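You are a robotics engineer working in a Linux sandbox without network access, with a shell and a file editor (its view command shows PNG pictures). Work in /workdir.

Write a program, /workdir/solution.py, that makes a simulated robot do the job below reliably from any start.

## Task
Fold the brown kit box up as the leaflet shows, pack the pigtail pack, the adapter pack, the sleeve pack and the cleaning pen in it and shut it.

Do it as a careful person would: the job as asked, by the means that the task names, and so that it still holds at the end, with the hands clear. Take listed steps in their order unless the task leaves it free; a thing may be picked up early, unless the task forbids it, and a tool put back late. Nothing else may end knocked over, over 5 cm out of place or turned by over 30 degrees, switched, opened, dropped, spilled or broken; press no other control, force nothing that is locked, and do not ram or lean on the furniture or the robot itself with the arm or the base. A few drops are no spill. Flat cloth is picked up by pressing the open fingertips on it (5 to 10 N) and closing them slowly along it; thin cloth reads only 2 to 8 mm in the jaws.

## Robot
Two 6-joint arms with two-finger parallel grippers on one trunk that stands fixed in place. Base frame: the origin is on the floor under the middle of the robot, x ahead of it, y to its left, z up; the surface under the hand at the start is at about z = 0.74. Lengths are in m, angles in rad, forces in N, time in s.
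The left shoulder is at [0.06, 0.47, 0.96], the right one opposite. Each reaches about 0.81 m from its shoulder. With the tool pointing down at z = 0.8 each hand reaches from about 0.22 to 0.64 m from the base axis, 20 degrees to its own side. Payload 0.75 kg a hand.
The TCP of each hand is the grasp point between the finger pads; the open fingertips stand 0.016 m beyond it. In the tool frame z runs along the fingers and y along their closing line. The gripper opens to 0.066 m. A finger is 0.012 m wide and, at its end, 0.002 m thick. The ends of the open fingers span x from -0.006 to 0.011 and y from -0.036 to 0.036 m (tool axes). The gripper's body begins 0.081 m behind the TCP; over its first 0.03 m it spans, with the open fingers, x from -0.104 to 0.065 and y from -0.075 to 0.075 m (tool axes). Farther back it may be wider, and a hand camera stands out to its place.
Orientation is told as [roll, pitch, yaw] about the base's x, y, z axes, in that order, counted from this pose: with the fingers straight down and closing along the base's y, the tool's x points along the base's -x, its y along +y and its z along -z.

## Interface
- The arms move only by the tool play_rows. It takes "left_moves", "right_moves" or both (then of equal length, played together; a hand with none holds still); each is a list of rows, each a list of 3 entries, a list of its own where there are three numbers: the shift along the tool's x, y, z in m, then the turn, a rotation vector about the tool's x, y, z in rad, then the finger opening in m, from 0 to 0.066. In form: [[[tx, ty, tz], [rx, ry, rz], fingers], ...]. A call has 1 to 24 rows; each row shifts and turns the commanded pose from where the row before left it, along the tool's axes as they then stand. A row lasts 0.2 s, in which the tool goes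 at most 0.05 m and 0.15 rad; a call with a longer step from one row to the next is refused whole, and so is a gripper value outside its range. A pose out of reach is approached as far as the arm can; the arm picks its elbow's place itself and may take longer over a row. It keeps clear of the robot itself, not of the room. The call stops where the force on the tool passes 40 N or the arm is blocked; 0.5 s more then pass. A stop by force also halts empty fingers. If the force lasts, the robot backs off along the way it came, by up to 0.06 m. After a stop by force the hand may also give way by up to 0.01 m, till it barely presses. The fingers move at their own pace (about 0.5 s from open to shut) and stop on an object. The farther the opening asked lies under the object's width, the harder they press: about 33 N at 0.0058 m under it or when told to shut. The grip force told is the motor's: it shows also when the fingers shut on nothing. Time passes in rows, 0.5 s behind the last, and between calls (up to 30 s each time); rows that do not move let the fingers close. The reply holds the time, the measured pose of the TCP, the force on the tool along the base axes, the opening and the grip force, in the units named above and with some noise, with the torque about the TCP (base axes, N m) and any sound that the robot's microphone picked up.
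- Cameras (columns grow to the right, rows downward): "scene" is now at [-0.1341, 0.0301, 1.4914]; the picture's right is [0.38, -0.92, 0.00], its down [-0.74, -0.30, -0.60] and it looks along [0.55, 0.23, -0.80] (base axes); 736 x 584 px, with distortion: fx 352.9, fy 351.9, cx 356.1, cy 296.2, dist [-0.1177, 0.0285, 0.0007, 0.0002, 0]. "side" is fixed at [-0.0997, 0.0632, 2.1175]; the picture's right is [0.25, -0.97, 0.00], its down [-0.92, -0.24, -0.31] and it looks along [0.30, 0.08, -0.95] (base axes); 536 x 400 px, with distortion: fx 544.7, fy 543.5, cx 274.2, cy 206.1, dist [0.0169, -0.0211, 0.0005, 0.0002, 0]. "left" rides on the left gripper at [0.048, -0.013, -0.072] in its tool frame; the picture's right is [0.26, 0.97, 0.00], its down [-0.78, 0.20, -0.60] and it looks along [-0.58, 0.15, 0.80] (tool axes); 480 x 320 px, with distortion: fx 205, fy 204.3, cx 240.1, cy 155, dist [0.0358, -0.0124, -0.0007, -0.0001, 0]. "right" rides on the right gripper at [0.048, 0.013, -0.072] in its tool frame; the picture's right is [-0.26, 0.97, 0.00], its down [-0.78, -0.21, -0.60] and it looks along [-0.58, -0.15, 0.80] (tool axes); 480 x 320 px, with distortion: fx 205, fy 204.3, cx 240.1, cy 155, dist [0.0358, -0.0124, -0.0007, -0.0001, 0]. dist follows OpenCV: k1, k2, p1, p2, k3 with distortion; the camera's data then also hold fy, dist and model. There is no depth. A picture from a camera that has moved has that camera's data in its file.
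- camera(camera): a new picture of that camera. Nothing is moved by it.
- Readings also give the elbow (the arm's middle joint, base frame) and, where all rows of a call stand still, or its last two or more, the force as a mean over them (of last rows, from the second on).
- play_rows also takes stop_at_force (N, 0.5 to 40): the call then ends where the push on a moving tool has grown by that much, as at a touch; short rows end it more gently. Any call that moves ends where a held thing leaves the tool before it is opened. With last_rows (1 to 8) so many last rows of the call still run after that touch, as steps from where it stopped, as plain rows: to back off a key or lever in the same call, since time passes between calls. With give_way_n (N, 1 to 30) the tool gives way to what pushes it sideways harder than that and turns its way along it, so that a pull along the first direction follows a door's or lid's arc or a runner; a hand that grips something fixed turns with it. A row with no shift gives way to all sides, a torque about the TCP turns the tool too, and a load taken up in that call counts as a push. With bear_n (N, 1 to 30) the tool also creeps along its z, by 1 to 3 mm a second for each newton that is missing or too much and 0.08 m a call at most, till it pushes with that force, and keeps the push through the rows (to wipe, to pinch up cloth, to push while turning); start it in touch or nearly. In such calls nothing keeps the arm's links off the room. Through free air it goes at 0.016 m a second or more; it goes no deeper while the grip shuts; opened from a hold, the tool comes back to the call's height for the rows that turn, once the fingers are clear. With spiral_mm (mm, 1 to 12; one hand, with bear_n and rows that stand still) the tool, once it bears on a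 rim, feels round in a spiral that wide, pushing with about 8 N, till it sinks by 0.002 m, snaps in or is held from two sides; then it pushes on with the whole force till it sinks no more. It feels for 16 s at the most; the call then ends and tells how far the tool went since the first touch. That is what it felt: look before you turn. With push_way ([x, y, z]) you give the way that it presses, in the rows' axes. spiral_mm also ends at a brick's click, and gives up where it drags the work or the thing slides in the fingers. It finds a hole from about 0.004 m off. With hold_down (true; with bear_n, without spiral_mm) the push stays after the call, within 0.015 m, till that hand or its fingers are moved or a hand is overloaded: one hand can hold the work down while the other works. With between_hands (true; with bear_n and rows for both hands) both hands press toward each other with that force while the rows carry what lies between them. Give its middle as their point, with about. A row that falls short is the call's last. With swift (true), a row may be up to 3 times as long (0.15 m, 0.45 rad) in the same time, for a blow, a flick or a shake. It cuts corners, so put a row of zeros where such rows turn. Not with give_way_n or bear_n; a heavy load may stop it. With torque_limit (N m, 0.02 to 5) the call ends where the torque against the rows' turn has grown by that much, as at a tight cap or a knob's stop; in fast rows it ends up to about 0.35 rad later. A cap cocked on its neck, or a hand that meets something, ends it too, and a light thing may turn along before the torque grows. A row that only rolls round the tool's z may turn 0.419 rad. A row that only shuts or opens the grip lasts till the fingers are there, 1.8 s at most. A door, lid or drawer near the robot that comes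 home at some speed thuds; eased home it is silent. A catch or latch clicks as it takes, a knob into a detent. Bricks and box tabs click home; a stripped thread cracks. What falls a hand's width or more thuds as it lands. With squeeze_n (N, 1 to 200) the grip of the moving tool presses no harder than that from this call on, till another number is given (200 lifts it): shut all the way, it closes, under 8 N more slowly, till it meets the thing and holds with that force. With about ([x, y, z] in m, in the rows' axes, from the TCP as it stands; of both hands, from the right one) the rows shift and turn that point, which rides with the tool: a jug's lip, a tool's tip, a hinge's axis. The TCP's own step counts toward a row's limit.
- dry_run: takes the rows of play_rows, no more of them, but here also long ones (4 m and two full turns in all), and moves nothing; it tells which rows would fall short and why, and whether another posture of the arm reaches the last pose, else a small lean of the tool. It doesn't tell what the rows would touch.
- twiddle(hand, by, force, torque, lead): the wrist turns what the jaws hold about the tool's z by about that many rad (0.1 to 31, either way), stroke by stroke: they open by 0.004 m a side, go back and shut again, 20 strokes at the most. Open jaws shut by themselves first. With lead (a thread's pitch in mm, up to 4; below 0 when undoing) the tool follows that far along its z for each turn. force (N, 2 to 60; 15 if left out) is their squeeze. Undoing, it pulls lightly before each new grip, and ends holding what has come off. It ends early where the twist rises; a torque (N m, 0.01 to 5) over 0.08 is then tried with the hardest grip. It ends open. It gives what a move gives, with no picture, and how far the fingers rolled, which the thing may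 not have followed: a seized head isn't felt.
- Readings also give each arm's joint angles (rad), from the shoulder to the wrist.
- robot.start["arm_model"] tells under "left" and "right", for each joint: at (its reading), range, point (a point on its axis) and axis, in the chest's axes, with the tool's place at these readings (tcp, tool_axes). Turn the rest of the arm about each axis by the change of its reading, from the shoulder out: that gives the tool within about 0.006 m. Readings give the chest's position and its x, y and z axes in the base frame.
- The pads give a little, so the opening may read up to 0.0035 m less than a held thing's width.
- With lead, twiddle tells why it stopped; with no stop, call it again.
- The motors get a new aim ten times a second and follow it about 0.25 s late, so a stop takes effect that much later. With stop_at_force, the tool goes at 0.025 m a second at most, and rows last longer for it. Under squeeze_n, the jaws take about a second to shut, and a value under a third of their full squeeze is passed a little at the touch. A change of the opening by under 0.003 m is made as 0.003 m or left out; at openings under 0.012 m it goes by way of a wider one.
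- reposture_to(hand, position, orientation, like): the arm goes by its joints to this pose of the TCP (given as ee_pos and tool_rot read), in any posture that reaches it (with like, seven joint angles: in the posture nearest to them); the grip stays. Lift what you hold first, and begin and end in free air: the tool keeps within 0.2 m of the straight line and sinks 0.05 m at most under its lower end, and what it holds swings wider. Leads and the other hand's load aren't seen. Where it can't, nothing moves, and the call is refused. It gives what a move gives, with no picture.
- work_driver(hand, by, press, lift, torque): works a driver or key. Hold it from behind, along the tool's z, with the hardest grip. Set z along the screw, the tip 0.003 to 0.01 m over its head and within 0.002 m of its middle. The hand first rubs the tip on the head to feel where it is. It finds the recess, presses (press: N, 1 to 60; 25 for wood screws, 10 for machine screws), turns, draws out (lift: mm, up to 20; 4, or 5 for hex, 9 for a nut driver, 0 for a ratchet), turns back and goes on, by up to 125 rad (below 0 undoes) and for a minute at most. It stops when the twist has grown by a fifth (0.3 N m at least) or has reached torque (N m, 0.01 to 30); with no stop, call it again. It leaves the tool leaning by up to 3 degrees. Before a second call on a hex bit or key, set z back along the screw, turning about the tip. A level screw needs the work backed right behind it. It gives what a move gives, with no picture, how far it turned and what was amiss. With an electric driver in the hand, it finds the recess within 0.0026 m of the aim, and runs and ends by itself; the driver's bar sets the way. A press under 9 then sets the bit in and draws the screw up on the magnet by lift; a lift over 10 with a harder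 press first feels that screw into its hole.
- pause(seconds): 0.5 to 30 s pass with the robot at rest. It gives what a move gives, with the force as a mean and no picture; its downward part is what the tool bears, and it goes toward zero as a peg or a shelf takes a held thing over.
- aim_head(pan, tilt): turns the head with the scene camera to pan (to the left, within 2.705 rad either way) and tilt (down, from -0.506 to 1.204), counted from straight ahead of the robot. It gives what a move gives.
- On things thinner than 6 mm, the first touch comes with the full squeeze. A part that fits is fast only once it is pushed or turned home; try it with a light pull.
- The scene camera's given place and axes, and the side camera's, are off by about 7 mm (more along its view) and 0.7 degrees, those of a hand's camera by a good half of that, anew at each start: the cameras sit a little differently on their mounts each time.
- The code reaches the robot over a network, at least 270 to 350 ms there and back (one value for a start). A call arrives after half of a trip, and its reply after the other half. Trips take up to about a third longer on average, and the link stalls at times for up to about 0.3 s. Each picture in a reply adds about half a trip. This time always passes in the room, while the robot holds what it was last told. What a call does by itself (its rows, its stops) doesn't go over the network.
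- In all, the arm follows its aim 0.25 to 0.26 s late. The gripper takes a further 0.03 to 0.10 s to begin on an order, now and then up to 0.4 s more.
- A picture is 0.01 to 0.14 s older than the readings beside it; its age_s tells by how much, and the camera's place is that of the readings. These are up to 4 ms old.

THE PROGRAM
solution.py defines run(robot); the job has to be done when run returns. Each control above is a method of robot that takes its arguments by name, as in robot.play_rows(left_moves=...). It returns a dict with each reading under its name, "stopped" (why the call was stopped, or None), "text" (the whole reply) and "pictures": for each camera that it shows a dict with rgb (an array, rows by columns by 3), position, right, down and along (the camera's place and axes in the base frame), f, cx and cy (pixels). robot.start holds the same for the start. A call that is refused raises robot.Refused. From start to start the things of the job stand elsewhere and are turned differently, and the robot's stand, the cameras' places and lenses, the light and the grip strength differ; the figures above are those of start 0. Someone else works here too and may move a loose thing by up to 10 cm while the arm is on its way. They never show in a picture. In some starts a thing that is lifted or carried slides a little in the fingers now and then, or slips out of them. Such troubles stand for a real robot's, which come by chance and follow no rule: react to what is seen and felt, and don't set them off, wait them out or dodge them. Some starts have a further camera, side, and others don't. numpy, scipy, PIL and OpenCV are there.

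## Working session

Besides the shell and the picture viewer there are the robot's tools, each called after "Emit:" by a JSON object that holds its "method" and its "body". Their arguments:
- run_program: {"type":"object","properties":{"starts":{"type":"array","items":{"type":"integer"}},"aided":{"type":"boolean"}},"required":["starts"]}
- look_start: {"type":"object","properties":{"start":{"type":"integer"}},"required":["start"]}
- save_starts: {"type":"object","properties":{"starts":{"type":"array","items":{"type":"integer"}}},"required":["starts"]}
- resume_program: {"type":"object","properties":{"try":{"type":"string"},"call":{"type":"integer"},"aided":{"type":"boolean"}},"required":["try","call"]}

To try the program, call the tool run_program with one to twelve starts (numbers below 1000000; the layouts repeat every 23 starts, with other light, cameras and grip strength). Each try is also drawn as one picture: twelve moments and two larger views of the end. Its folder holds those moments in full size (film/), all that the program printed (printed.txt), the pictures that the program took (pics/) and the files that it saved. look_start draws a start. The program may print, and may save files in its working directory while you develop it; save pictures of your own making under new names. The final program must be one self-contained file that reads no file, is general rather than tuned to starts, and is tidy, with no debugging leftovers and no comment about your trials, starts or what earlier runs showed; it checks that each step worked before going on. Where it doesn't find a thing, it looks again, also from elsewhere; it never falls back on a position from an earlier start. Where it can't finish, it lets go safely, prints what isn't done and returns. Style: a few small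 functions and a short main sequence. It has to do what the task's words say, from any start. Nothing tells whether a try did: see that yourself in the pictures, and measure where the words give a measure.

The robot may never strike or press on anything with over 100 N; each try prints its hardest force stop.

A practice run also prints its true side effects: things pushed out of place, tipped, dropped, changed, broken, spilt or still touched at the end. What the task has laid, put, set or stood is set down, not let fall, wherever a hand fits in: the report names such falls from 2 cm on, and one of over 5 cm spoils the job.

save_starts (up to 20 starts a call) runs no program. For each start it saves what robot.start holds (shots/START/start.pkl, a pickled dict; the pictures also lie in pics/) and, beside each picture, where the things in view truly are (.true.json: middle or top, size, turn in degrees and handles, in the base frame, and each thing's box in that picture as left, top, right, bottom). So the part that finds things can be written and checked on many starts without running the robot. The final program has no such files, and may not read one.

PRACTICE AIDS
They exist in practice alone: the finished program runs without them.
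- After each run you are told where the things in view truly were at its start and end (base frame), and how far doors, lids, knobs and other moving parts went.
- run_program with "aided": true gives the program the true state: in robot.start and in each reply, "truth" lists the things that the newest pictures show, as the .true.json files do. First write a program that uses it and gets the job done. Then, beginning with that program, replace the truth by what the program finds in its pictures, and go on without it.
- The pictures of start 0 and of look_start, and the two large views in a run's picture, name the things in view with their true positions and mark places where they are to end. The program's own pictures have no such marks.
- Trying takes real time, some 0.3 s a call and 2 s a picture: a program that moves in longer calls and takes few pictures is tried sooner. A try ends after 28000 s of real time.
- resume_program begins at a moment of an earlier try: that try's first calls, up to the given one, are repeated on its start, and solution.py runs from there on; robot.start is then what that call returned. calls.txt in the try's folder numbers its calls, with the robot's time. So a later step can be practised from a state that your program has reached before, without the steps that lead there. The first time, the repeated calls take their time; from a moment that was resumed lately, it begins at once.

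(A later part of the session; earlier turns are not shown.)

View /workdir/dev/a.png

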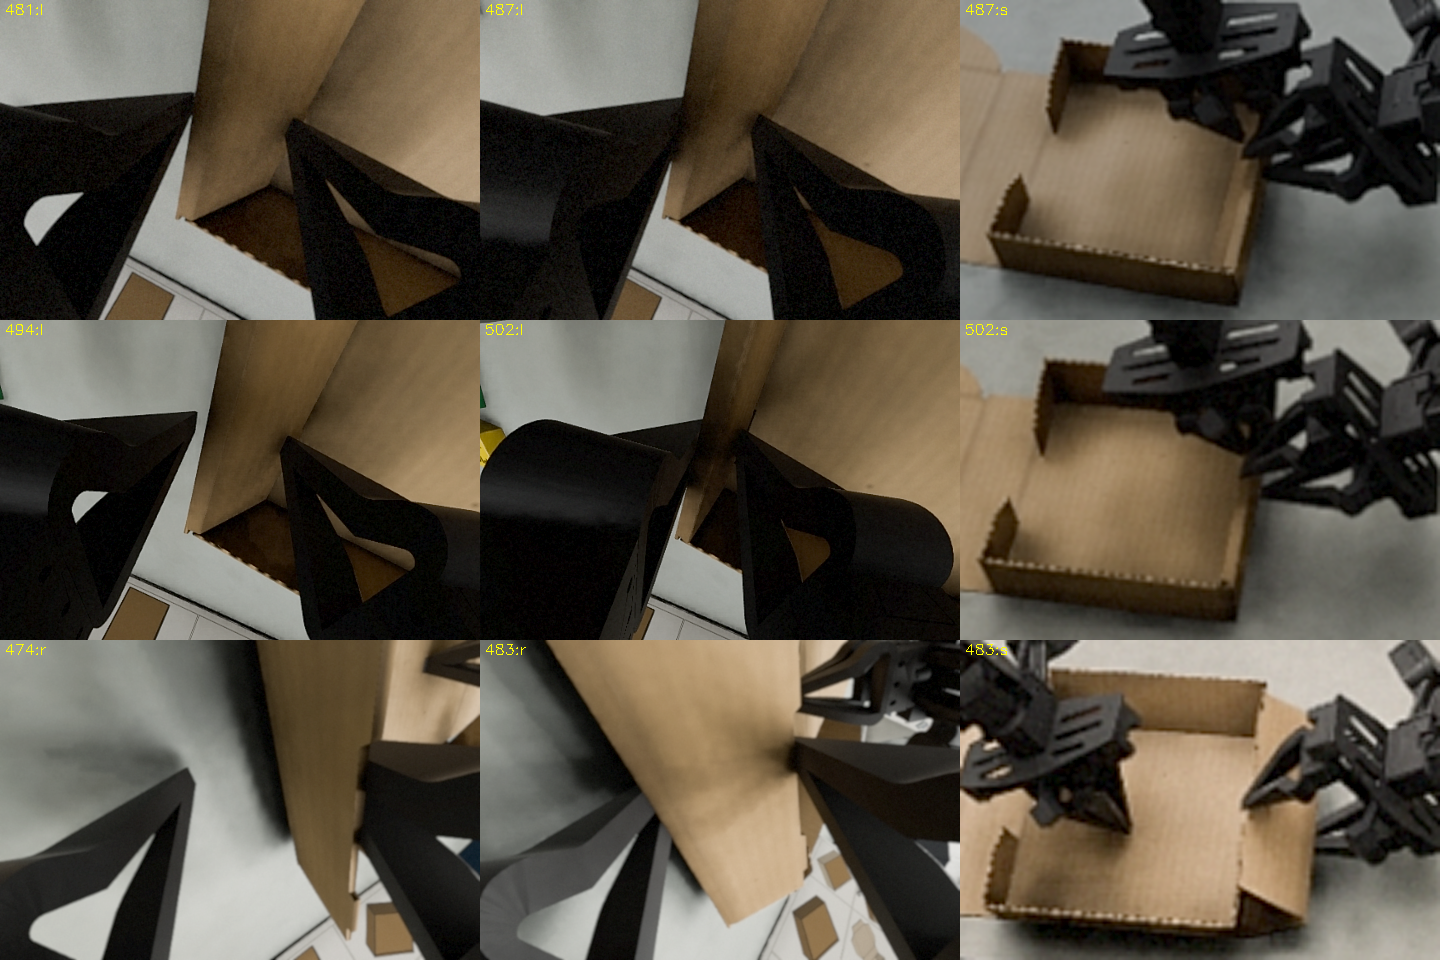

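```bash
cd /workdir; cat dev/grip.py; python3 dev/grip.py 102_start47 470 520; python3 dev/grip.py 101_start48 490 507;  python3 dev/grip.py 098_start23 500 515; grep -h "IW\b\|inner wall turns" /dev/null; for r in 102_start47 101_start48 098_start23 102_start49 102_start51 101_start24 101_start26 098_start29; do echo $r $(grep -h "upright\|folded gf" runs/$r/log.txt | head -4| awk '{print $4}'); done
```

```text
import pickle,glob,sys,re,numpy as np
np.set_printoptions(suppress=True,precision=1,linewidth=200)
f=open(glob.glob('/workdir/runs/%s*'%sys.argv[1])[0]+'/moves.pkl','rb'); M=[]
try:
    while 1: M.append(pickle.load(f))
except EOFError: pass
for m in M:
    if float(sys.argv[2])<=m['t']<=float(sys.argv[3]):
        for n in m['n']:
            s=n[:-6]; a=m['arms'][s]; g=lambda k: re.search(s+'_'+k+': (.*)',m['text']).group(1)
            print(m['t'],s[0],m['n'][n],m['options'],'w',g('grip_width'),'gf',g('grip_force'),'F',a['force'],'T',g('ft_torque'),'dq',1000*(a['q']-a['aim']),'p',1000*(a['pose'][:3,3]-m['box'][:3,3]))
470.1 l 3 {'squeeze_n': 200} w 0.0302 gf 0.0 F [0.3 0.  2.3] T [-0.08, 0.09, 0.0] dq [-2.4 -5.3  5.1  9.6  0.2 -0.4] p [92.  31.3 40. ]
472.6 l 3 {} w 0.0302 gf 0.0 F [-0.5 -0.3 -5.6] T [-0.05, -0.15, 0.08] dq [-3.7 -1.4 -3.8  7.1 10.3 -4.2] p [ 92.6  31.4 118.3]
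476.0 l 13 {} w 0.0583 gf 0.0 F [ 0.9 -0.3  3. ] T [0.09, 0.13, -0.13] dq [-2.2 -5.2  3.6  4.8  2.2  0.7] p [ 42.4 -62.1 116.4]
477.1 l 1 {} w 0.0583 gf 0.1 F [ 1.8 -0.1  3.4] T [0.04, 0.1, -0.17] dq [-0.8 -4.4  4.2  8.2  3.5 -6. ] p [ 41.4 -62.7 106.6]
480.7 l 14 {} w 0.045 gf 0.5 F [-6.6  7.1  4.3] T [0.04, -0.07, 0.12] dq [12.3 -3.1  4.1  9.3 -7.5 -4.6] p [ 38.  -84.3  40.6]
483.6 r 5 {} w 0.0259 gf 0.1 F [ 5.   6.1 -7.3] T [0.18, 0.11, 0.1] dq [ -3.3  -7.3  -0.1 -15.2  -6.1  12.8] p [ -16.2 -106.4   72.9]
485.7 l 6 {} w 0.0292 gf 18.5 F [ 2.9 -2.6  7.9] T [0.51, 0.17, -0.31] dq [ 3.8 -0.5 -4.6  0.3  2.3 -9.4] p [ 36.3 -88.7  41.7]
487.4 l 2 {} w 0.0306 gf 6.4 F [-5.1  4.1  5.8] T [0.03, -0.2, 0.06] dq [ 1.1  0.2 -1.3 -5.9  1.8  6.6] p [ 36.2 -85.2  41.7]
491.5 r 11 {} w 0.0076 gf 0.1 F [ -3.2 -10.3  34.2] T [0.3, 0.18, 0.26] dq [ 13.2 -15.6  -1.7 -15.2 -40.7  20.3] p [ -18.9 -100.9   66.5]
495.8 r 9 {} w 0.0266 gf 0.1 F [ 3.2  6.  -5.9] T [0.03, 0.02, -0.08] dq [ 0.7 -3.3 -2.7 -4.7 -6.   2.4] p [ -17.7 -104.7   72. ]
497.4 l 4 {} w 0.0292 gf 18.5 F [-3.   0.7  1.6] T [0.42, -0.22, 0.02] dq [-0.6 -0.5 -0.9  0.2  5.3 -8.3] p [ 36.9 -83.5  41.7]
499.1 l 2 {} w 0.0302 gf 3.8 F [-0.5 -0.5  6.2] T [0.14, -0.04, -0.07] dq [-0.8  1.  -1.5  3.5  2.2 -6.9] p [ 36.9 -85.7  41.7]
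503.2 r 12 {} w 0.0191 gf 0.1 F [-2.2 -5.3  5.3] T [-0.13, -0.02, -0.1] dq [ 16.7 -20.8  -7.6 -16.3 -40.8  39.1] p [-19.4 -97.7  71.8]
504.7 l 2 {} w 0.0306 gf 4.2 F [ 4.8 -2.6  9.2] T [0.47, 0.16, -0.22] dq [-3.6 -2.1  3.9 -3.3 -5.7 -4.2] p [ 38.5 -83.4  41.6]
507.3 r 9 {} w 0.018 gf 10.5 F [-3.1 -2.5 26.1] T [0.62, 0.19, -0.09] dq [ 12.8  -1.7   5.3  -4.6 -43.   14. ] p [ -20.2 -104.5   56. ]
511.0 r 9 {} w 0.0256 gf 0.1 F [ 4.9  6.9 -7.3] T [-0.1, -0.04, -0.17] dq [ -3.5   0.5   0.8   2.8   2.5 -12.7] p [ -17.2 -106.4   69.9]
512.7 l 4 {} w 0.0292 gf 16.9 F [ 7.1 -5.6 -1. ] T [0.64, 0.23, -0.19] dq [ -1.8  -5.9   6.3   3.6  -1.6 -10.1] p [ 38.2 -82.3  43. ]
514.4 l 2 {} w 0.0284 gf 17.7 F [ 7.  -6.  -0.3] T [0.57, 0.05, -0.19] dq [ -1.9  -5.1   5.8  -0.6  -5.4 -10. ] p [ 38.8 -84.1  44.1]
519.3 r 12 {} w 0.0184 gf 10.5 F [-1.4 -0.5 28.4] T [0.58, 0.18, 0.19] dq [ 33.    0.4   7.5  22.3 -43.6 -20. ] p [-30.5 -99.   55.5]
490.6 l 1 {} w 0.058 gf 0.0 F [1.6 0.4 3.2] T [0.05, 0.16, -0.14] dq [ 1.3 -5.2 -2.9 -0.8 10.3 10.2] p [ 44.1 -62.1 108.4]
494.2 l 14 {} w 0.0442 gf 1.2 F [-6.7  7.7  4.9] T [0.05, -0.08, 0.09] dq [ 12.5   0.6 -10.3  -7.9   5.1  13.9] p [ 43.2 -83.4  41.6]
497.4 r 5 {} w 0.0258 gf 0.3 F [ 5.3  6.7 -7.6] T [-0.07, -0.08, -0.22] dq [ -3.5   7.8 -15.1 -15.7  -0.8  10.2] p [ -11.2 -105.1   69.3]
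499.7 l 6 {} w 0.0159 gf 23.0 F [-4.2  2.9  3.8] T [0.45, -0.22, 0.01] dq [  5.6   1.4 -12.9  -7.3  10.   -0.8] p [ 42.5 -88.5  43.7]
501.7 l 3 {} w 0.0168 gf 11.7 F [-2.2  2.9  3. ] T [0.17, -0.01, 0.0] dq [-1.7  6.8 -4.2 -5.9  7.1  3.1] p [ 42.3 -82.5  41. ]
506.1 r 11 {} w 0.0161 gf 9.5 F [-0.1 -1.4 23.5] T [0.62, 0.24, 0.4] dq [ 26.    6.3  -5.9  -3.4 -32.4   3.5] p [-23.2 -98.1  56.5]
502.5 l 14 {} w 0.0443 gf 1.3 F [-4.9  7.7  4.8] T [0.05, 0.1, 0.07] dq [10.7  0.5 -5.5 -6.1 -4.9  2.3] p [ 45.9 -81.4  40.7]
505.3 r 5 {} w 0.0259 gf 0.1 F [ 6.1  7.1 -7. ] T [-0.11, -0.07, -0.18] dq [ -2.9   2.9 -13.3 -24.1   1.8  23.3] p [ -10.  -105.4   71.2]
507.5 l 6 {} w 0.0167 gf 16.2 F [-3.6  2.5  8.2] T [0.24, 0.0, -0.02] dq [  8.1   1.6 -12.8 -11.1  -1.4  10.9] p [ 45.9 -87.6  42.5]
509.4 l 3 {} w 0.0184 gf 5.0 F [-4.6  3.9  2.4] T [0.06, 0.03, 0.11] dq [  1.2   9.8  -3.1 -20.1  -0.5  16.9] p [ 45.8 -80.9  37.7]
513.5 r 11 {} w 0.017 gf 8.9 F [-1.8 -0.6 22.8] T [0.54, 0.19, 0.18] dq [ 31.4   1.3  -1.3  -7.8 -32.1  10.8] p [-24.5 -97.4  57.7]
102_start47 2.1 2.1 1.4 1.5
101_start48 2.5 0.8 1.8 1.7
098_start23 1.5 2.0 0.7 0.0
102_start49 2.0 0.9 1.5 2.3
102_start51 2.1 1.1 2.0 1.6
101_start24 2.3 1.3 1.6 1.5
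101_start26 2.3 1.7 1.8 1.2
098_start29 1.2 1.4
```

```bash
cd /workdir; ls; wc -l src/*; cat src/10_geom.py src/20_arm.py
```

```text
dev
mk.py
old
pics
runs
shots
solution.py
src
start0
   54 src/05_debug.py
   92 src/10_geom.py
  249 src/20_arm.py
   47 src/30_view.py
  142 src/40_blank.py
  131 src/45_box.py
   55 src/50_survey.py
  118 src/55_items.py
   53 src/58_room.py
  129 src/59_moves.py
  127 src/60_fold.py
  118 src/65_front.py
  189 src/70_pack.py
  130 src/75_close.py
   25 src/80_main.py
 1659 total
import re
from contextlib import suppress
from functools import partial
from itertools import product
from typing import NamedTuple

import cv2
import numpy as np
from scipy.ndimage import map_coordinates
from scipy.optimize import least_squares
from scipy.spatial.transform import Rotation

TABLE = 0.74
CARD = 0.003
OPEN = 0.066
TIP = 0.017  # from the TCP to the fingertips
X, Y, Z = np.eye(3)


class Failed(Exception):
    """A step that did not work."""


# ---------------------------------------------------------------- geometry

def turn(vector):
    return cv2.Rodrigues(np.asarray(vector, float))[0]


def turn_of(rotation):
    return Rotation.from_matrix(rotation).as_rotvec()


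def frame(rotation=np.eye(3), position=(0, 0, 0)):
    pose = np.eye(4)
    pose[:3, :3], pose[:3, 3] = rotation, position
    return pose


def nudge(six):
    """The pose of a rotation vector and a shift."""
    return frame(turn(six[:3]), six[3:])


def between(a, b):
    """Rotation vector and shift from pose a to pose b, in the axes of a."""
    step = np.linalg.solve(a, b)
    return np.r_[turn_of(step[:3, :3]), step[:3, 3]]


def hinge(axis, point, angle):
    rotation = turn(np.asarray(axis) * angle)
    return frame(rotation, point - rotation @ point)


def on_table(x, y, yaw):
    return frame(turn(Z * yaw), (x, y, TABLE))


def yaw_of(pose):
    return np.arctan2(pose[1, 0], pose[0, 0])


def place(pose, points):
    return np.asarray(points) @ pose[:3, :3].T + pose[:3, 3]


def unit(v):
    return v / (np.linalg.norm(v, axis=-1, keepdims=True) + 1e-12)


def cos(degrees):
    return np.cos(np.radians(degrees))


def sin(degrees):
    return np.sin(np.radians(degrees))


def heading(degrees):
    return np.array([cos(degrees), sin(degrees), 0])


def tool(spin=0, lean=0, toward=0):
    """Fingers down, spun about the vertical, then leant so that they point toward a bearing (degrees)."""
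    leaning = turn(np.cross(heading(toward), Z) * np.radians(lean))
    return leaning @ turn(Z * np.radians(spin)) @ np.diag([-1.0, 1, -1])


def tip_at(point, rotation, side=0.0):
    """The tool pose that puts the fingertips (or a point aside of them along tool y) at a point."""
    return frame(rotation, np.asarray(point) - rotation @ (0, side, TIP))


# ---------------------------------------------------------------- arms

JOINTS = [0, 1, 3, 4, 5, 6]
SLACK = np.array([2.9, 11.3, 7.3, 2.5, 3.5, 2]) * 1e-3  # how far each joint trails its command
STIFFNESS = np.array([43, 265, 227, 78, 37, 10.4])  # N m per rad
PLATFORM = (0.175, 0.85)  # the x and z within which the robot's own platform lies


def hand_points(poses, grip):
    """The outermost points of the fingers and the gripper's body at tool poses."""
    hand = np.array([(x, s * y, z) for s in (-1, 1) for x, y, z in (
        (0, grip / 2 + 0.002, TIP), (0, grip / 2 + 0.031, -0.033), (0.03, grip / 2 + 0.037, -0.06), (-0.03, grip / 2 + 0.037, -0.06),
        (0, 0.08, -0.08), (0.065, 0.03, -0.08), (-0.104, 0.03, -0.08))])
    return hand @ np.swapaxes(poses[..., :3, :3], -1, -2) + poses[..., None, :3, 3]


def stop_row(reply):
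    """How many rows of a stopped call were played to their end."""
    found = re.search(r"row (\d+)", reply["stopped"])
    return int(found.group(1)) - 1 if found else 0


class Mark(NamedTuple):
    """A true tool pose, the force that the fingertips are to put on things there, and the opening."""
    pose: np.ndarray
    push: np.ndarray = np.zeros(3)
    grip: float = None

    def toward(self, other, part):
        step = between(self.pose, other.pose)
        grip = None if other.grip is None else self.grip + (other.grip - self.grip) * part
        return Mark(self.pose @ nudge(step * part), self.push + (other.push - self.push) * part, grip)


class Arm:
    """One arm's kinematics, with the errors of its readings and what it was last told."""

    def __init__(self, name, reading):
        model = reading["arm_model"][name]
        chest = np.array(reading["chest position"])
        self.name = name
        self.axes = unit(np.array(model["axis"])[JOINTS])
        self.points = np.array(model["point"])[JOINTS] + chest
        self.rest = np.array(model["at"])[JOINTS]
        self.limits = np.array(model["range"])[JOINTS]
        self.home = frame(turn(turn_of(np.transpose(model["tool_axes"]))), model["tcp"] + chest)
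        self.offset = np.zeros(6)
        self.grip = OPEN
        self.read(reading)
        self.mount = np.linalg.solve(self.read_pose, camera_pose(reading["pictures"][name]))
        self.restart()

    def chain(self, q):
        """The tool's pose, the joints' axes and a point on each."""
        pose, axes, points = np.eye(4), [], []
        for axis, point, angle in zip(self.axes, self.points, q - self.rest):
            axes.append(pose[:3, :3] @ axis)
            points.append(place(pose, point))
            pose = pose @ hinge(axis, point, angle)
        return pose @ self.home, np.array(axes), np.array(points)

    def solve(self, pose, q):
        """The joint angles near q for a tool pose, or None."""
        for _ in range(40):
            now, axes, points = self.chain(q)
            miss = np.r_[turn_of(pose[:3, :3] @ now[:3, :3].T), pose[:3, 3] - now[:3, 3]]
            if np.abs(miss).max() < 2e-5:
                return q
            jac = np.c_[axes, np.cross(axes, now[:3, 3] - points)].T
            step = np.linalg.solve(jac.T @ jac + 1e-6 * np.eye(6), jac.T @ miss)
            q = q + step * min(1, 0.4 / np.abs(step).max())
        return None

    def read(self, reading):
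        rotation = Rotation.from_euler("xyz", reading[self.name + "_tool_rot"]).as_matrix()
        self.read_pose = frame(rotation @ tool(), reading[self.name + "_ee_pos"])
        self.q = np.array(reading[self.name + "_joint angles"])[JOINTS]
        finer = self.solve(self.read_pose, self.q)
        if finer is not None and np.abs(finer - self.q).max() < 0.02:
            self.q = finer
        self.force = np.array(reading[self.name + "_force"])
        self.width, self.grip_force = reading[self.name + "_grip_width"], reading[self.name + "_grip_force"]

    def restart(self):
        """The commanded pose is the measured one: at the start and after a stop."""
        self.slack, self.bend, self.lead = np.zeros((3, 6))
        self.push = np.zeros(3)
        self.catch_up()

    def catch_up(self):
        """Reckon the commanded pose from the measured one."""
        self.command, self.aim = self.chain(self.q + self.lead)[0], self.q

    @property
    def pose(self):
        """Where the tool truly is."""
        return self.chain(self.q + self.offset)[0]

    @property
    def goal(self):
        """Where the tool is meant to be."""
        return self.chain(self.aim + self.offset)[0]

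    def within_limits(self, q):
        return q is not None and np.all(np.abs(q - self.offset - self.limits.mean(1)) < np.ptp(self.limits, axis=1) / 2 - 0.04)

    def posture(self, pose):
        """The true joint angles for a tool pose with the wrist unflipped, or None."""
        for spin in (0, 2, -2):
            q = self.solve(pose, np.r_[self.rest[:3], 0, 1.2, spin])
            if q is not None:
                q[5] = (q[5] + np.pi) % (2 * np.pi) - np.pi
                if self.within_limits(q) and q[4] > 0.15:
                    return q
        return None

    def plan(self, marks, step):
        """Joint readings, pushes and openings, row by row, on straight lines through marks."""
        last, q, path = Mark(self.goal, self.push, self.grip), self.aim + self.offset, []
        for mark in marks:
            mark = mark if isinstance(mark, Mark) else Mark(mark)
            mark = mark._replace(grip=last.grip if mark.grip is None else mark.grip)
            leg = self.straight(q, last, mark, step) or [(joints, mark.push, mark.grip) for joints in self.swing(q, mark.pose)]
            last, q = mark, leg[-1][0]
            path += [(joints - self.offset, push, grip) for joints, push, grip in leg]
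        return path

    def straight(self, q, start, end, step):
        """The rows from one mark to the next, or None where the joints can't follow or the turn is wide."""
        turning, shift = np.linalg.norm(between(start.pose, end.pose).reshape(2, 3), axis=1)
        count, leg = 1 + int(max(shift / step, turning / min(0.12, 16 * step), np.linalg.norm(end.push - start.push) / 3.1)), []
        for part in np.arange(1, count + 1) / count:
            now = start.toward(end, part)
            q = self.solve(now.pose, q)
            if turning > 1.5 or not self.within_limits(q):
                return None
            leg.append((q, now.push, now.grip))
        return leg

    def swing(self, q, pose):
        """Rows for a wide turn in free air: it goes by the joints, so that the wrist turns the right way round, and arches a little."""
        def arched(part):
            joints = q + part * (end - q)
            over = self.chain(joints)[0]
            over[2, 3] = max(over[2, 3], np.interp(part, (0, 1), heights) + 0.025 * np.sin(np.pi * part))
            higher = self.solve(over, joints)
            return higher if self.within_limits(higher) else joints

        end = self.posture(pose)
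        heights = [self.chain(q)[0][2, 3], pose[2, 3]]
        if end is None or min(heights) < TABLE + 0.075:
            raise Failed(f"the {self.name} hand does not reach {pose[:3, 3].round(3)}")
        poses = [self.chain(arched(part))[0] for part in np.linspace(0, 1, 9)]
        steps = np.array([between(a, b) for a, b in zip(poses, poses[1:])])
        count = 1 + int(8 * np.linalg.norm(steps.reshape(-1, 2, 3) / [[0.13], [0.038]], axis=2).max())
        return [arched(part) for part in np.arange(1, count + 1) / count]

    def row(self, q, push, grip):
        """The row that takes the joints to q, led by their slack, by the shoulder's sag and by what a push bends them."""
        pose, axes, points = self.chain(q)
        levers = np.cross(axes, place(pose, Z * TIP) - points)
        bend = levers @ push / STIFFNESS
        self.slack = np.clip(self.slack + (q + bend - self.aim - self.bend) / 0.003, -1, 1)
        self.bend, self.push, self.grip = bend, push, grip
        self.lead = bend + self.slack * SLACK
        reach = np.linalg.norm(place(pose, Z * -0.1)[:2] - points[1, :2])
        self.lead[1] += (reach - 0.37) * (0.03 * self.slack[1] - 0.047) - 0.003
        command = self.chain(q + self.lead)[0]
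        nearest = min((x for x, _, z in hand_points(command, grip) if z < PLATFORM[1]), default=1)
        command[0, 3] += max(0, min(PLATFORM[0] + 0.005 - nearest, pose[0, 3] - command[0, 3] + 0.01))
        step = between(self.command, command)
        step *= min(1, 0.049 / (np.linalg.norm(step[3:]) + 1e-9), 0.149 / (np.linalg.norm(step[:3]) + 1e-9))
        self.command, self.aim = self.command @ nudge(step), q
        return [step[3:].tolist(), step[:3].tolist(), float(self.grip)]


class Rig:
    """The robot: its two arms, its cameras and what is known of the box."""

    def __init__(self, robot):
        self.robot = robot
        self.left, self.right = self.arms = [Arm(name, robot.start) for name in ("left", "right")]
        self.head_error = np.eye(4)
        self.box, self.folds = on_table(0.35, 0.15, 0), {}
        self.leaflet, self.items, self.packed = None, {}, set()
        self.heard = ""

    def note(self, reply):
        self.reply = reply
        self.heard += reply["text"]
        for arm in self.arms:
            arm.read(reply)
        return reply

    def move(self, paths, step=0.035, wait=0, **options):
        """Take each arm through its poses. Tells whether the way was gone without a stop."""
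        plans = {arm: arm.plan(marks, step) for arm, marks in paths.items()}
        count = max(map(len, plans.values())) + wait
        for first in range(0, count, 24):
            rows = {arm.name + "_moves": [arm.row(*plan[min(k, len(plan) - 1)]) for k in range(first, min(first + 24, count))]
                    for arm, plan in plans.items()}
            reply = self.note(self.robot.play_rows(**rows, **options))
            log(self, rows, options)
            if reply["stopped"]:
                return self.resume({arm: plan[min(first + stop_row(reply), len(plan) - 1):] for arm, plan in plans.items()}, step, wait)
            if "out of reach" in reply["text"]:
                self.regain(plans)
                self.reply = reply
                return False
        return True

    def resume(self, rest, step, wait):
        """A stop slackens both arms, so a hand that held presses again. If it was a press that grew too hard, the move goes on more lightly."""
        reply = self.reply
        eased = [arm for arm in self.arms if arm.name + " hand" in reply["stopped"] and arm.push[2] < -12]
        holding = {arm: [(arm.aim, arm.push, arm.grip)] for arm in self.arms if arm not in rest and arm.push.any()}
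        for arm in self.arms:
            arm.restart()
        holding, rest = ({arm: [Mark(arm.chain(q + arm.offset)[0], push * (0.85 if arm in eased else 1), grip) for q, push, grip in plan]
                          for arm, plan in plans.items()} for plans in (holding, rest))
        if holding:
            self.move(holding, 0.004)
        self.reply = reply
        return bool(eased) and self.move(rest, 1.5 * step, wait)

    def regain(self, moved):
        """After a row that fell short, only free air tells where the command is."""
        for arm in moved:
            arm.catch_up()
        if any(arm.push.any() for arm in moved):
            self.move({arm: [arm.goal, frame(position=0.05 * Z) @ arm.goal] for arm in moved}, 0.01, wait=2)
            self.regain(moved)

    def go(self, arm, *poses, grip=None, step=0.035, wait=0):
        """Move one arm through free air."""
        arm.grip = arm.grip if grip is None else grip
        if not self.move({arm: poses}, step, wait):
            raise Failed(f"the {arm.name} hand was stopped on its way: {self.reply['stopped']}")

    def look(self, arm=None):
        """A picture from a hand, or from the head."""
        name = arm.name if arm else "scene"
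        reply = self.robot.camera(camera=name)
        picture = reply["pictures"][name]
        view = View(picture, arm.pose @ arm.mount if arm else camera_pose(picture) @ self.head_error, arm)
        log_look(self, reply, view)
        return view
```

```bash
cd /workdir; cat src/59_moves.py src/60_fold.py
```

```text
# ---------------------------------------------------------------- moves about the box (lengths in mm, angles in degrees)

def spot(base, point, rotation, side=0.0):
    """The tool pose with the fingertips, or a point aside of them, at a point of a frame."""
    return base @ tip_at(np.divide(point, 1000), rotation, side / 1000)


def pushing(pose, base, force, grip=None):
    return Mark(pose, base[:3, :3] @ force, grip)


def raised(pose, height):
    """The pose straight above, with the fingertips at least so high over the table."""
    return frame(pose[:3, :3], pose[:3, 3] + Z * max(0, TABLE + height / 1000 - place(pose, Z * TIP)[2]))


def work(rig, arm, marks, step, **options):
    """Take one hand through marks, by so many mm a row."""
    if not rig.move({arm: marks}, step / 1000, **options):
        raise Failed(f"the {arm.name} hand was stopped: {rig.reply['stopped']}")


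def set_grip(rig, arm, opening, squeeze=200):
    arm.grip = min(opening / 1000, OPEN)
    rig.move({arm: [Mark(arm.goal, arm.push)]}, wait=2 if squeeze == 200 else 4, squeeze_n=squeeze)


def let_go(rig, arm):
    """Ease off what a hand presses on."""
    if arm.push.any():
        work(rig, arm, [arm.goal, frame(position=0.01 * Z) @ arm.goal], 5)


def hop(rig, arm, pose, grip, height=85):
    """Go up, over and down to a pose."""
    let_go(rig, arm)
    rig.go(arm, raised(arm.goal, height))
    rig.go(arm, raised(pose, height), grip=grip)
    work(rig, arm, [pose], 16)


def aside(rig, arm):
    """Take a hand out of the way."""
    let_go(rig, arm)
    if np.linalg.norm(between(arm.goal, parked(arm))) > 0.05:
        rig.go(arm, raised(arm.goal, 110), parked(arm))


def other(rig, arm):
    return rig.left if arm is rig.right else rig.right


class Hold(NamedTuple):
    """Where and how a hand presses the box on the table with shut fingertips."""
    hand: str
    point: tuple
    rotation: np.ndarray
    force: float = 20

    def on(self, rig):
        return getattr(rig, self.hand), spot(np.eye(4), self.point, self.rotation), 0

    def pose(self, rig, box):
        """The tool's pose for a pose of the box, in another attitude where the hand has no room."""
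        tip = place(box, np.divide(self.point, 1000))
        rotation = reaching(rig, getattr(rig, self.hand), [tip], box[:3, :3] @ self.rotation)
        if rotation is None:
            raise Failed(f"the {self.hand} hand does not reach the box")
        return tip_at(tip, rotation)


def press(rig, arm, pose, force):
    """Press down at a pose; the second half of the force is set by what the first half reads."""
    work(rig, arm, [Mark(pose, arm.push), Mark(pose, -force / 2 * Z)], 4, wait=1)
    more = np.clip(force + 4 - arm.force[2], -4, force / 2 + 2)
    work(rig, arm, [Mark(pose, arm.push - more * Z)], 4)
    debug('   pressed', arm.name, force, round(more, 1), arm.force)


def hold(rig, how):
    """Press on the box, after a last look from just above whether it is still there."""
    arm = getattr(rig, how.hand)
    for _ in range(3):
        hop(rig, arm, frame(position=0.014 * Z) @ how.pose(rig, rig.box), 0, max(85, how.point[2] + 50))
        if locate(rig) < 0.015:
            return press(rig, arm, spot(rig.box, how.point, rig.box[:3, :3].T @ arm.goal[:3, :3]), how.force)
    raise Failed("the box does not stay in its place")


def brace(rig, arm, base, force=7):
    """Let a hand that presses on the card lean against a push that will come toward a crease."""
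    work(rig, arm, [Mark(arm.goal, arm.push[2] * Z + force * base[:3, 0])], 4)


def slide(rig, holds, target):
    """Draw the box to a pose with the hands that press on it, each led by the table's friction."""
    way, paths = between(rig.box, target), {}
    parts = np.linspace(0, 1, 2 + int((np.linalg.norm(way[3:]) + 0.25 * abs(way[2])) / 0.008))
    for how in holds:
        arm = getattr(rig, how.hand)
        tips = np.array([place(rig.box @ nudge(way * part) @ np.linalg.solve(rig.box, arm.goal), Z * TIP) for part in parts])
        turning = between(arm.goal, how.pose(rig, target))[:3]
        poses = [tip_at(tip, arm.goal[:3, :3] @ turn(turning * part)) for tip, part in zip(tips, parts)]
        leads = 0.3 * unit(np.gradient(tips, axis=0))
        paths[arm] = [Mark(pose, how.force * lead + arm.push[2] * Z) for pose, lead in zip(poses, leads)] + [Mark(poses[-1], arm.push[2] * Z)]
    rig.move(paths, 0.012)
    rig.box = target


def bring(rig, target, holder, helper=None):
    """Slide the box to a pose and keep hold of it there. It takes a second hand to turn it."""
    arm = getattr(rig, holder.hand)
    for _ in range(4):
        if not arm.push.any() or np.linalg.norm(1000 * place(np.linalg.solve(rig.box, arm.pose), Z * TIP) - holder.point) > 12:
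            hold(rig, holder)
        way = between(rig.box, target)
        if helper and abs(way[2]) > np.radians(4):
            hold(rig, helper)
            slide(rig, [holder, helper], target)
            aside(rig, other(rig, arm))
        elif np.linalg.norm(way[3:]) > 0.006:
            slide(rig, [holder], frame(rig.box[:3, :3], target[:3, 3]))
        else:
            return
        locate(rig)
    if np.linalg.norm(between(rig.box, target)[3:]) > 0.02:
        raise Failed("the box could not be slid")


# ---------------------------------------------------------------- folding a panel that lies flat

def crease_frame(box, name, along=0):
    """The frame on the table under a flat panel's hinge, with x across the panel."""
    _, point, bearing, _ = PANELS[name]
    return box @ frame(turn(Z * np.radians(bearing)), np.r_[point, 0] / 1000) @ frame(position=Y * along / 1000)


def sprung_back(angle):
    """The angle that a crease keeps after it was bent to an angle."""
    return 0.57 * (angle - 11)


def finger(base, attitude, x, z, lean=5, push=(0, 0, 0), grip=56, outer=1):
    """The mark for the outer (or the inner) fingertip at a point of a crease's frame, leant from an attitude toward the hinge."""
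    rotation = turn(Y * np.radians(lean)) @ attitude
    return pushing(spot(base, (x, 0, z), rotation, outer * grip / 2 * np.sign(rotation[0, 1])), base, push, grip / 1000)


def stroke(rig, arm, base, attitude, lean, width, angle, force):
    """Bear on a panel's edge with one finger and carry it up without a halt. Tells whether the finger still feels it."""
    mark, outside = partial(finger, base, attitude, lean=lean), arm.goal
    seat = [mark(width, -0.5, push=(-part * force, 0, -3)) for part in (0, 1)]
    work(rig, arm, [Mark(frame(position=-0.0125 * Z) @ outside, -3 * Z), *seat], 4, wait=1)
    shift = np.clip(1000 * (place(arm.pose, Z * TIP) - place(arm.goal, Z * TIP)) @ base[:3, 0] + 1.5, -10, 0)
    snap(rig, 'seated gf %.1f shift %.1f' % (arm.grip_force, shift), arm, base, ())
    arc = np.linspace(0, angle, angle // 4)[1:]
    work(rig, arm, [mark(width * cos(a) + shift, width * sin(a), push=(-np.interp(a, (22, 36), (force, 6)), 0, 0)) for a in arc], 8)
    kept = arm.grip_force > 0.6
    snap(rig, 'lifted gf %.1f' % arm.grip_force, arm, base, ())
    work(rig, arm, [mark(width * cos(angle) + shift, width * sin(angle)), frame(position=Z * (width * sin(angle) - 12) / 1000) @ outside, outside], 10)
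    return kept


def lift(rig, arm, name, width, attitude, along=0, angle=44, lean=5, clear=9):
    """Lift a panel's edge so that its crease sets a little; the other hand holds the box down."""
    brace(rig, other(rig, arm), crease_frame(rig.box, name))
    for force in (9.2, 11, 12, 12, 14, 14):
        locate(rig)
        base = crease_frame(rig.box, name, along)
        hop(rig, arm, finger(base, attitude, width + clear, 12, lean).pose, 0.056)
        if stroke(rig, arm, base, attitude, lean, width, angle, force):
            return snap(rig, 'set', arm, base)
    raise Failed(f"the {name} could not be lifted")


def push_over(rig, arm, base, width, attitude, angle, leans):
    """Get a finger under a lifted panel and push it round its hinge. Tells whether the finger felt it beyond upright."""
    mark = partial(finger, base, attitude)

    def under(a, force=3):
        radius = width - min(0.3 * a, 11)
        x, z = radius * cos(a) + 1.5 * sin(a), 1.5 + radius * sin(a) - 1.5 * cos(a)
        push = -force * sin(a) - np.interp(a, (30, 60), (6, 0)) * (force > 0), 0, force * cos(a) * (a > 10)
        return mark(x, max(z, 3), np.interp(a, (0, angle), leans), push)

    arc = [under(a) for a in np.linspace(0, angle, angle // 8)]
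    work(rig, arm, [mark(width + 10, 3, leans[0]), mark(width, 2, leans[0], (0, 0, -2))] + arc[:14], 8, wait=1)
    felt = arm.grip_force > 0.35
    snap(rig, 'upright gf %.1f' % arm.grip_force, arm, base, ())
    if felt and arc[14:]:
        work(rig, arm, arc[14:] + [under(angle, 9)] * (angle > 160), 8, wait=1)
    snap(rig, 'folded gf %.1f' % arm.grip_force, arm, base)
    start = angle if felt else 110
    work(rig, arm, [under(a, 0) for a in np.linspace(start, 0.5 * angle, 6)] + [mark(width * cos(0.5 * angle) + 22, width - 8, leans[0])], 12)
    return felt


def fold(rig, name, width, spin, angle, along=(0, 0), roll=0, leans=(8, 8)):
    """Lift a flat panel with the left hand at one place along its crease, and push it over at another."""
    for _ in range(3):
        lift(rig, rig.left, name, width, tool(spin), along[0])
        if push_over(rig, rig.left, crease_frame(rig.box, name, along[1]), width, tool(spin, roll, -spin), angle, leans):
            rig.folds[name] = sprung_back(angle)
            aside(rig, rig.left)
            return snap(rig, name, rig.left)
    raise Failed(f"the {name} could not be folded")


# ---------------------------------------------------------------- sides and ears

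FRONT_END = Hold("right", (0, -178, 6), tool(-10, 38, 80), 16)
FLOOR_FRONT = Hold("right", (0, -72, 6), tool(-10, 38, 80))
BACK_WALL = Hold("left", (70, 120, 6), tool(0, 20, -90), 14)
LID = Hold("left", (0, 230, 6), tool(0, 25, -90), 14)


def side_station(rig, name, s):
    edge = finger(crease_frame(np.eye(4), name, 20 * s), tool(90 * s), 61, 0).pose
    return station(rig, 0.372 - 0.027 * s, 0.195, (rig.left, edge, 0.056), FLOOR_FRONT.on(rig))


def raise_sides(rig):
    bring(rig, side_station(rig, "far side", 1), FRONT_END, BACK_WALL)
    for name, s in (("far side", 1), ("near side", -1)):
        bring(rig, side_station(rig, name, s), FLOOR_FRONT, LID)
        fold(rig, name, 53.2, 90 * s, 132, (-20 * s, 20 * s))


def fold_ear(rig, arm, sx, sy, angle):
    """Sweep an ear round with one finger, then squeeze it toward its side so that it stays in."""
    def behind(a, upright, gap, grip):
        up, inward = np.array([sx * cos(upright), 0, sin(upright)]), np.array([-sx * sin(upright), 0, cos(upright)])
        way, back = cos(a) * sy * Y + sin(a) * inward, sin(a) * sy * Y - cos(a) * inward
        point = np.array([sx * 91.5, sy * 88.2, 1.5]) + 26 * up + 35 * way + gap * back
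        return Mark(spot(rig.box, point, tool(sx * sy * min(a * 2 / 3, 90)), sy * grip / 2), grip=grip / 1000)

    hop(rig, arm, behind(0, 72, 33, 66).pose, OPEN)
    stages = np.array([(0, 72, 16, 66), (90, 72, 9, 62), (135, 78, 4, 40), (150, 86, 3, 26), (168, 90, 2, 13)])
    sweep = [behind(a, *(np.interp(a, stages[:, 0], s) for s in stages.T[1:])) for a in np.linspace(0, angle, angle // 11)]
    rig.move({arm: sweep}, 0.009, wait=1)
    snap(rig, 'ear', arm)
    work(rig, arm, [sweep[-3], raised(sweep[-3].pose, 70)], 8)
    rig.folds[("near" if sx < 0 else "far") + (" front ear" if sy < 0 else " back ear")] = sprung_back(angle)


def fold_ears(rig):
    ears = [(rig.left, spot(np.eye(4), (x, -90, 20), tool()), OPEN) for x in (-131, 131)]
    bring(rig, station(rig, 0.36, 0.195, FRONT_END.on(rig), *ears), FRONT_END, LID)
    for sy, angle in ((-1, 122), (1, 170)):
        for sx in (-1, 1):
            locate(rig)
            fold_ear(rig, rig.left, sx, sy, angle)
    aside(rig, rig.right)
    snap(rig, 'ears', rig.left)
```

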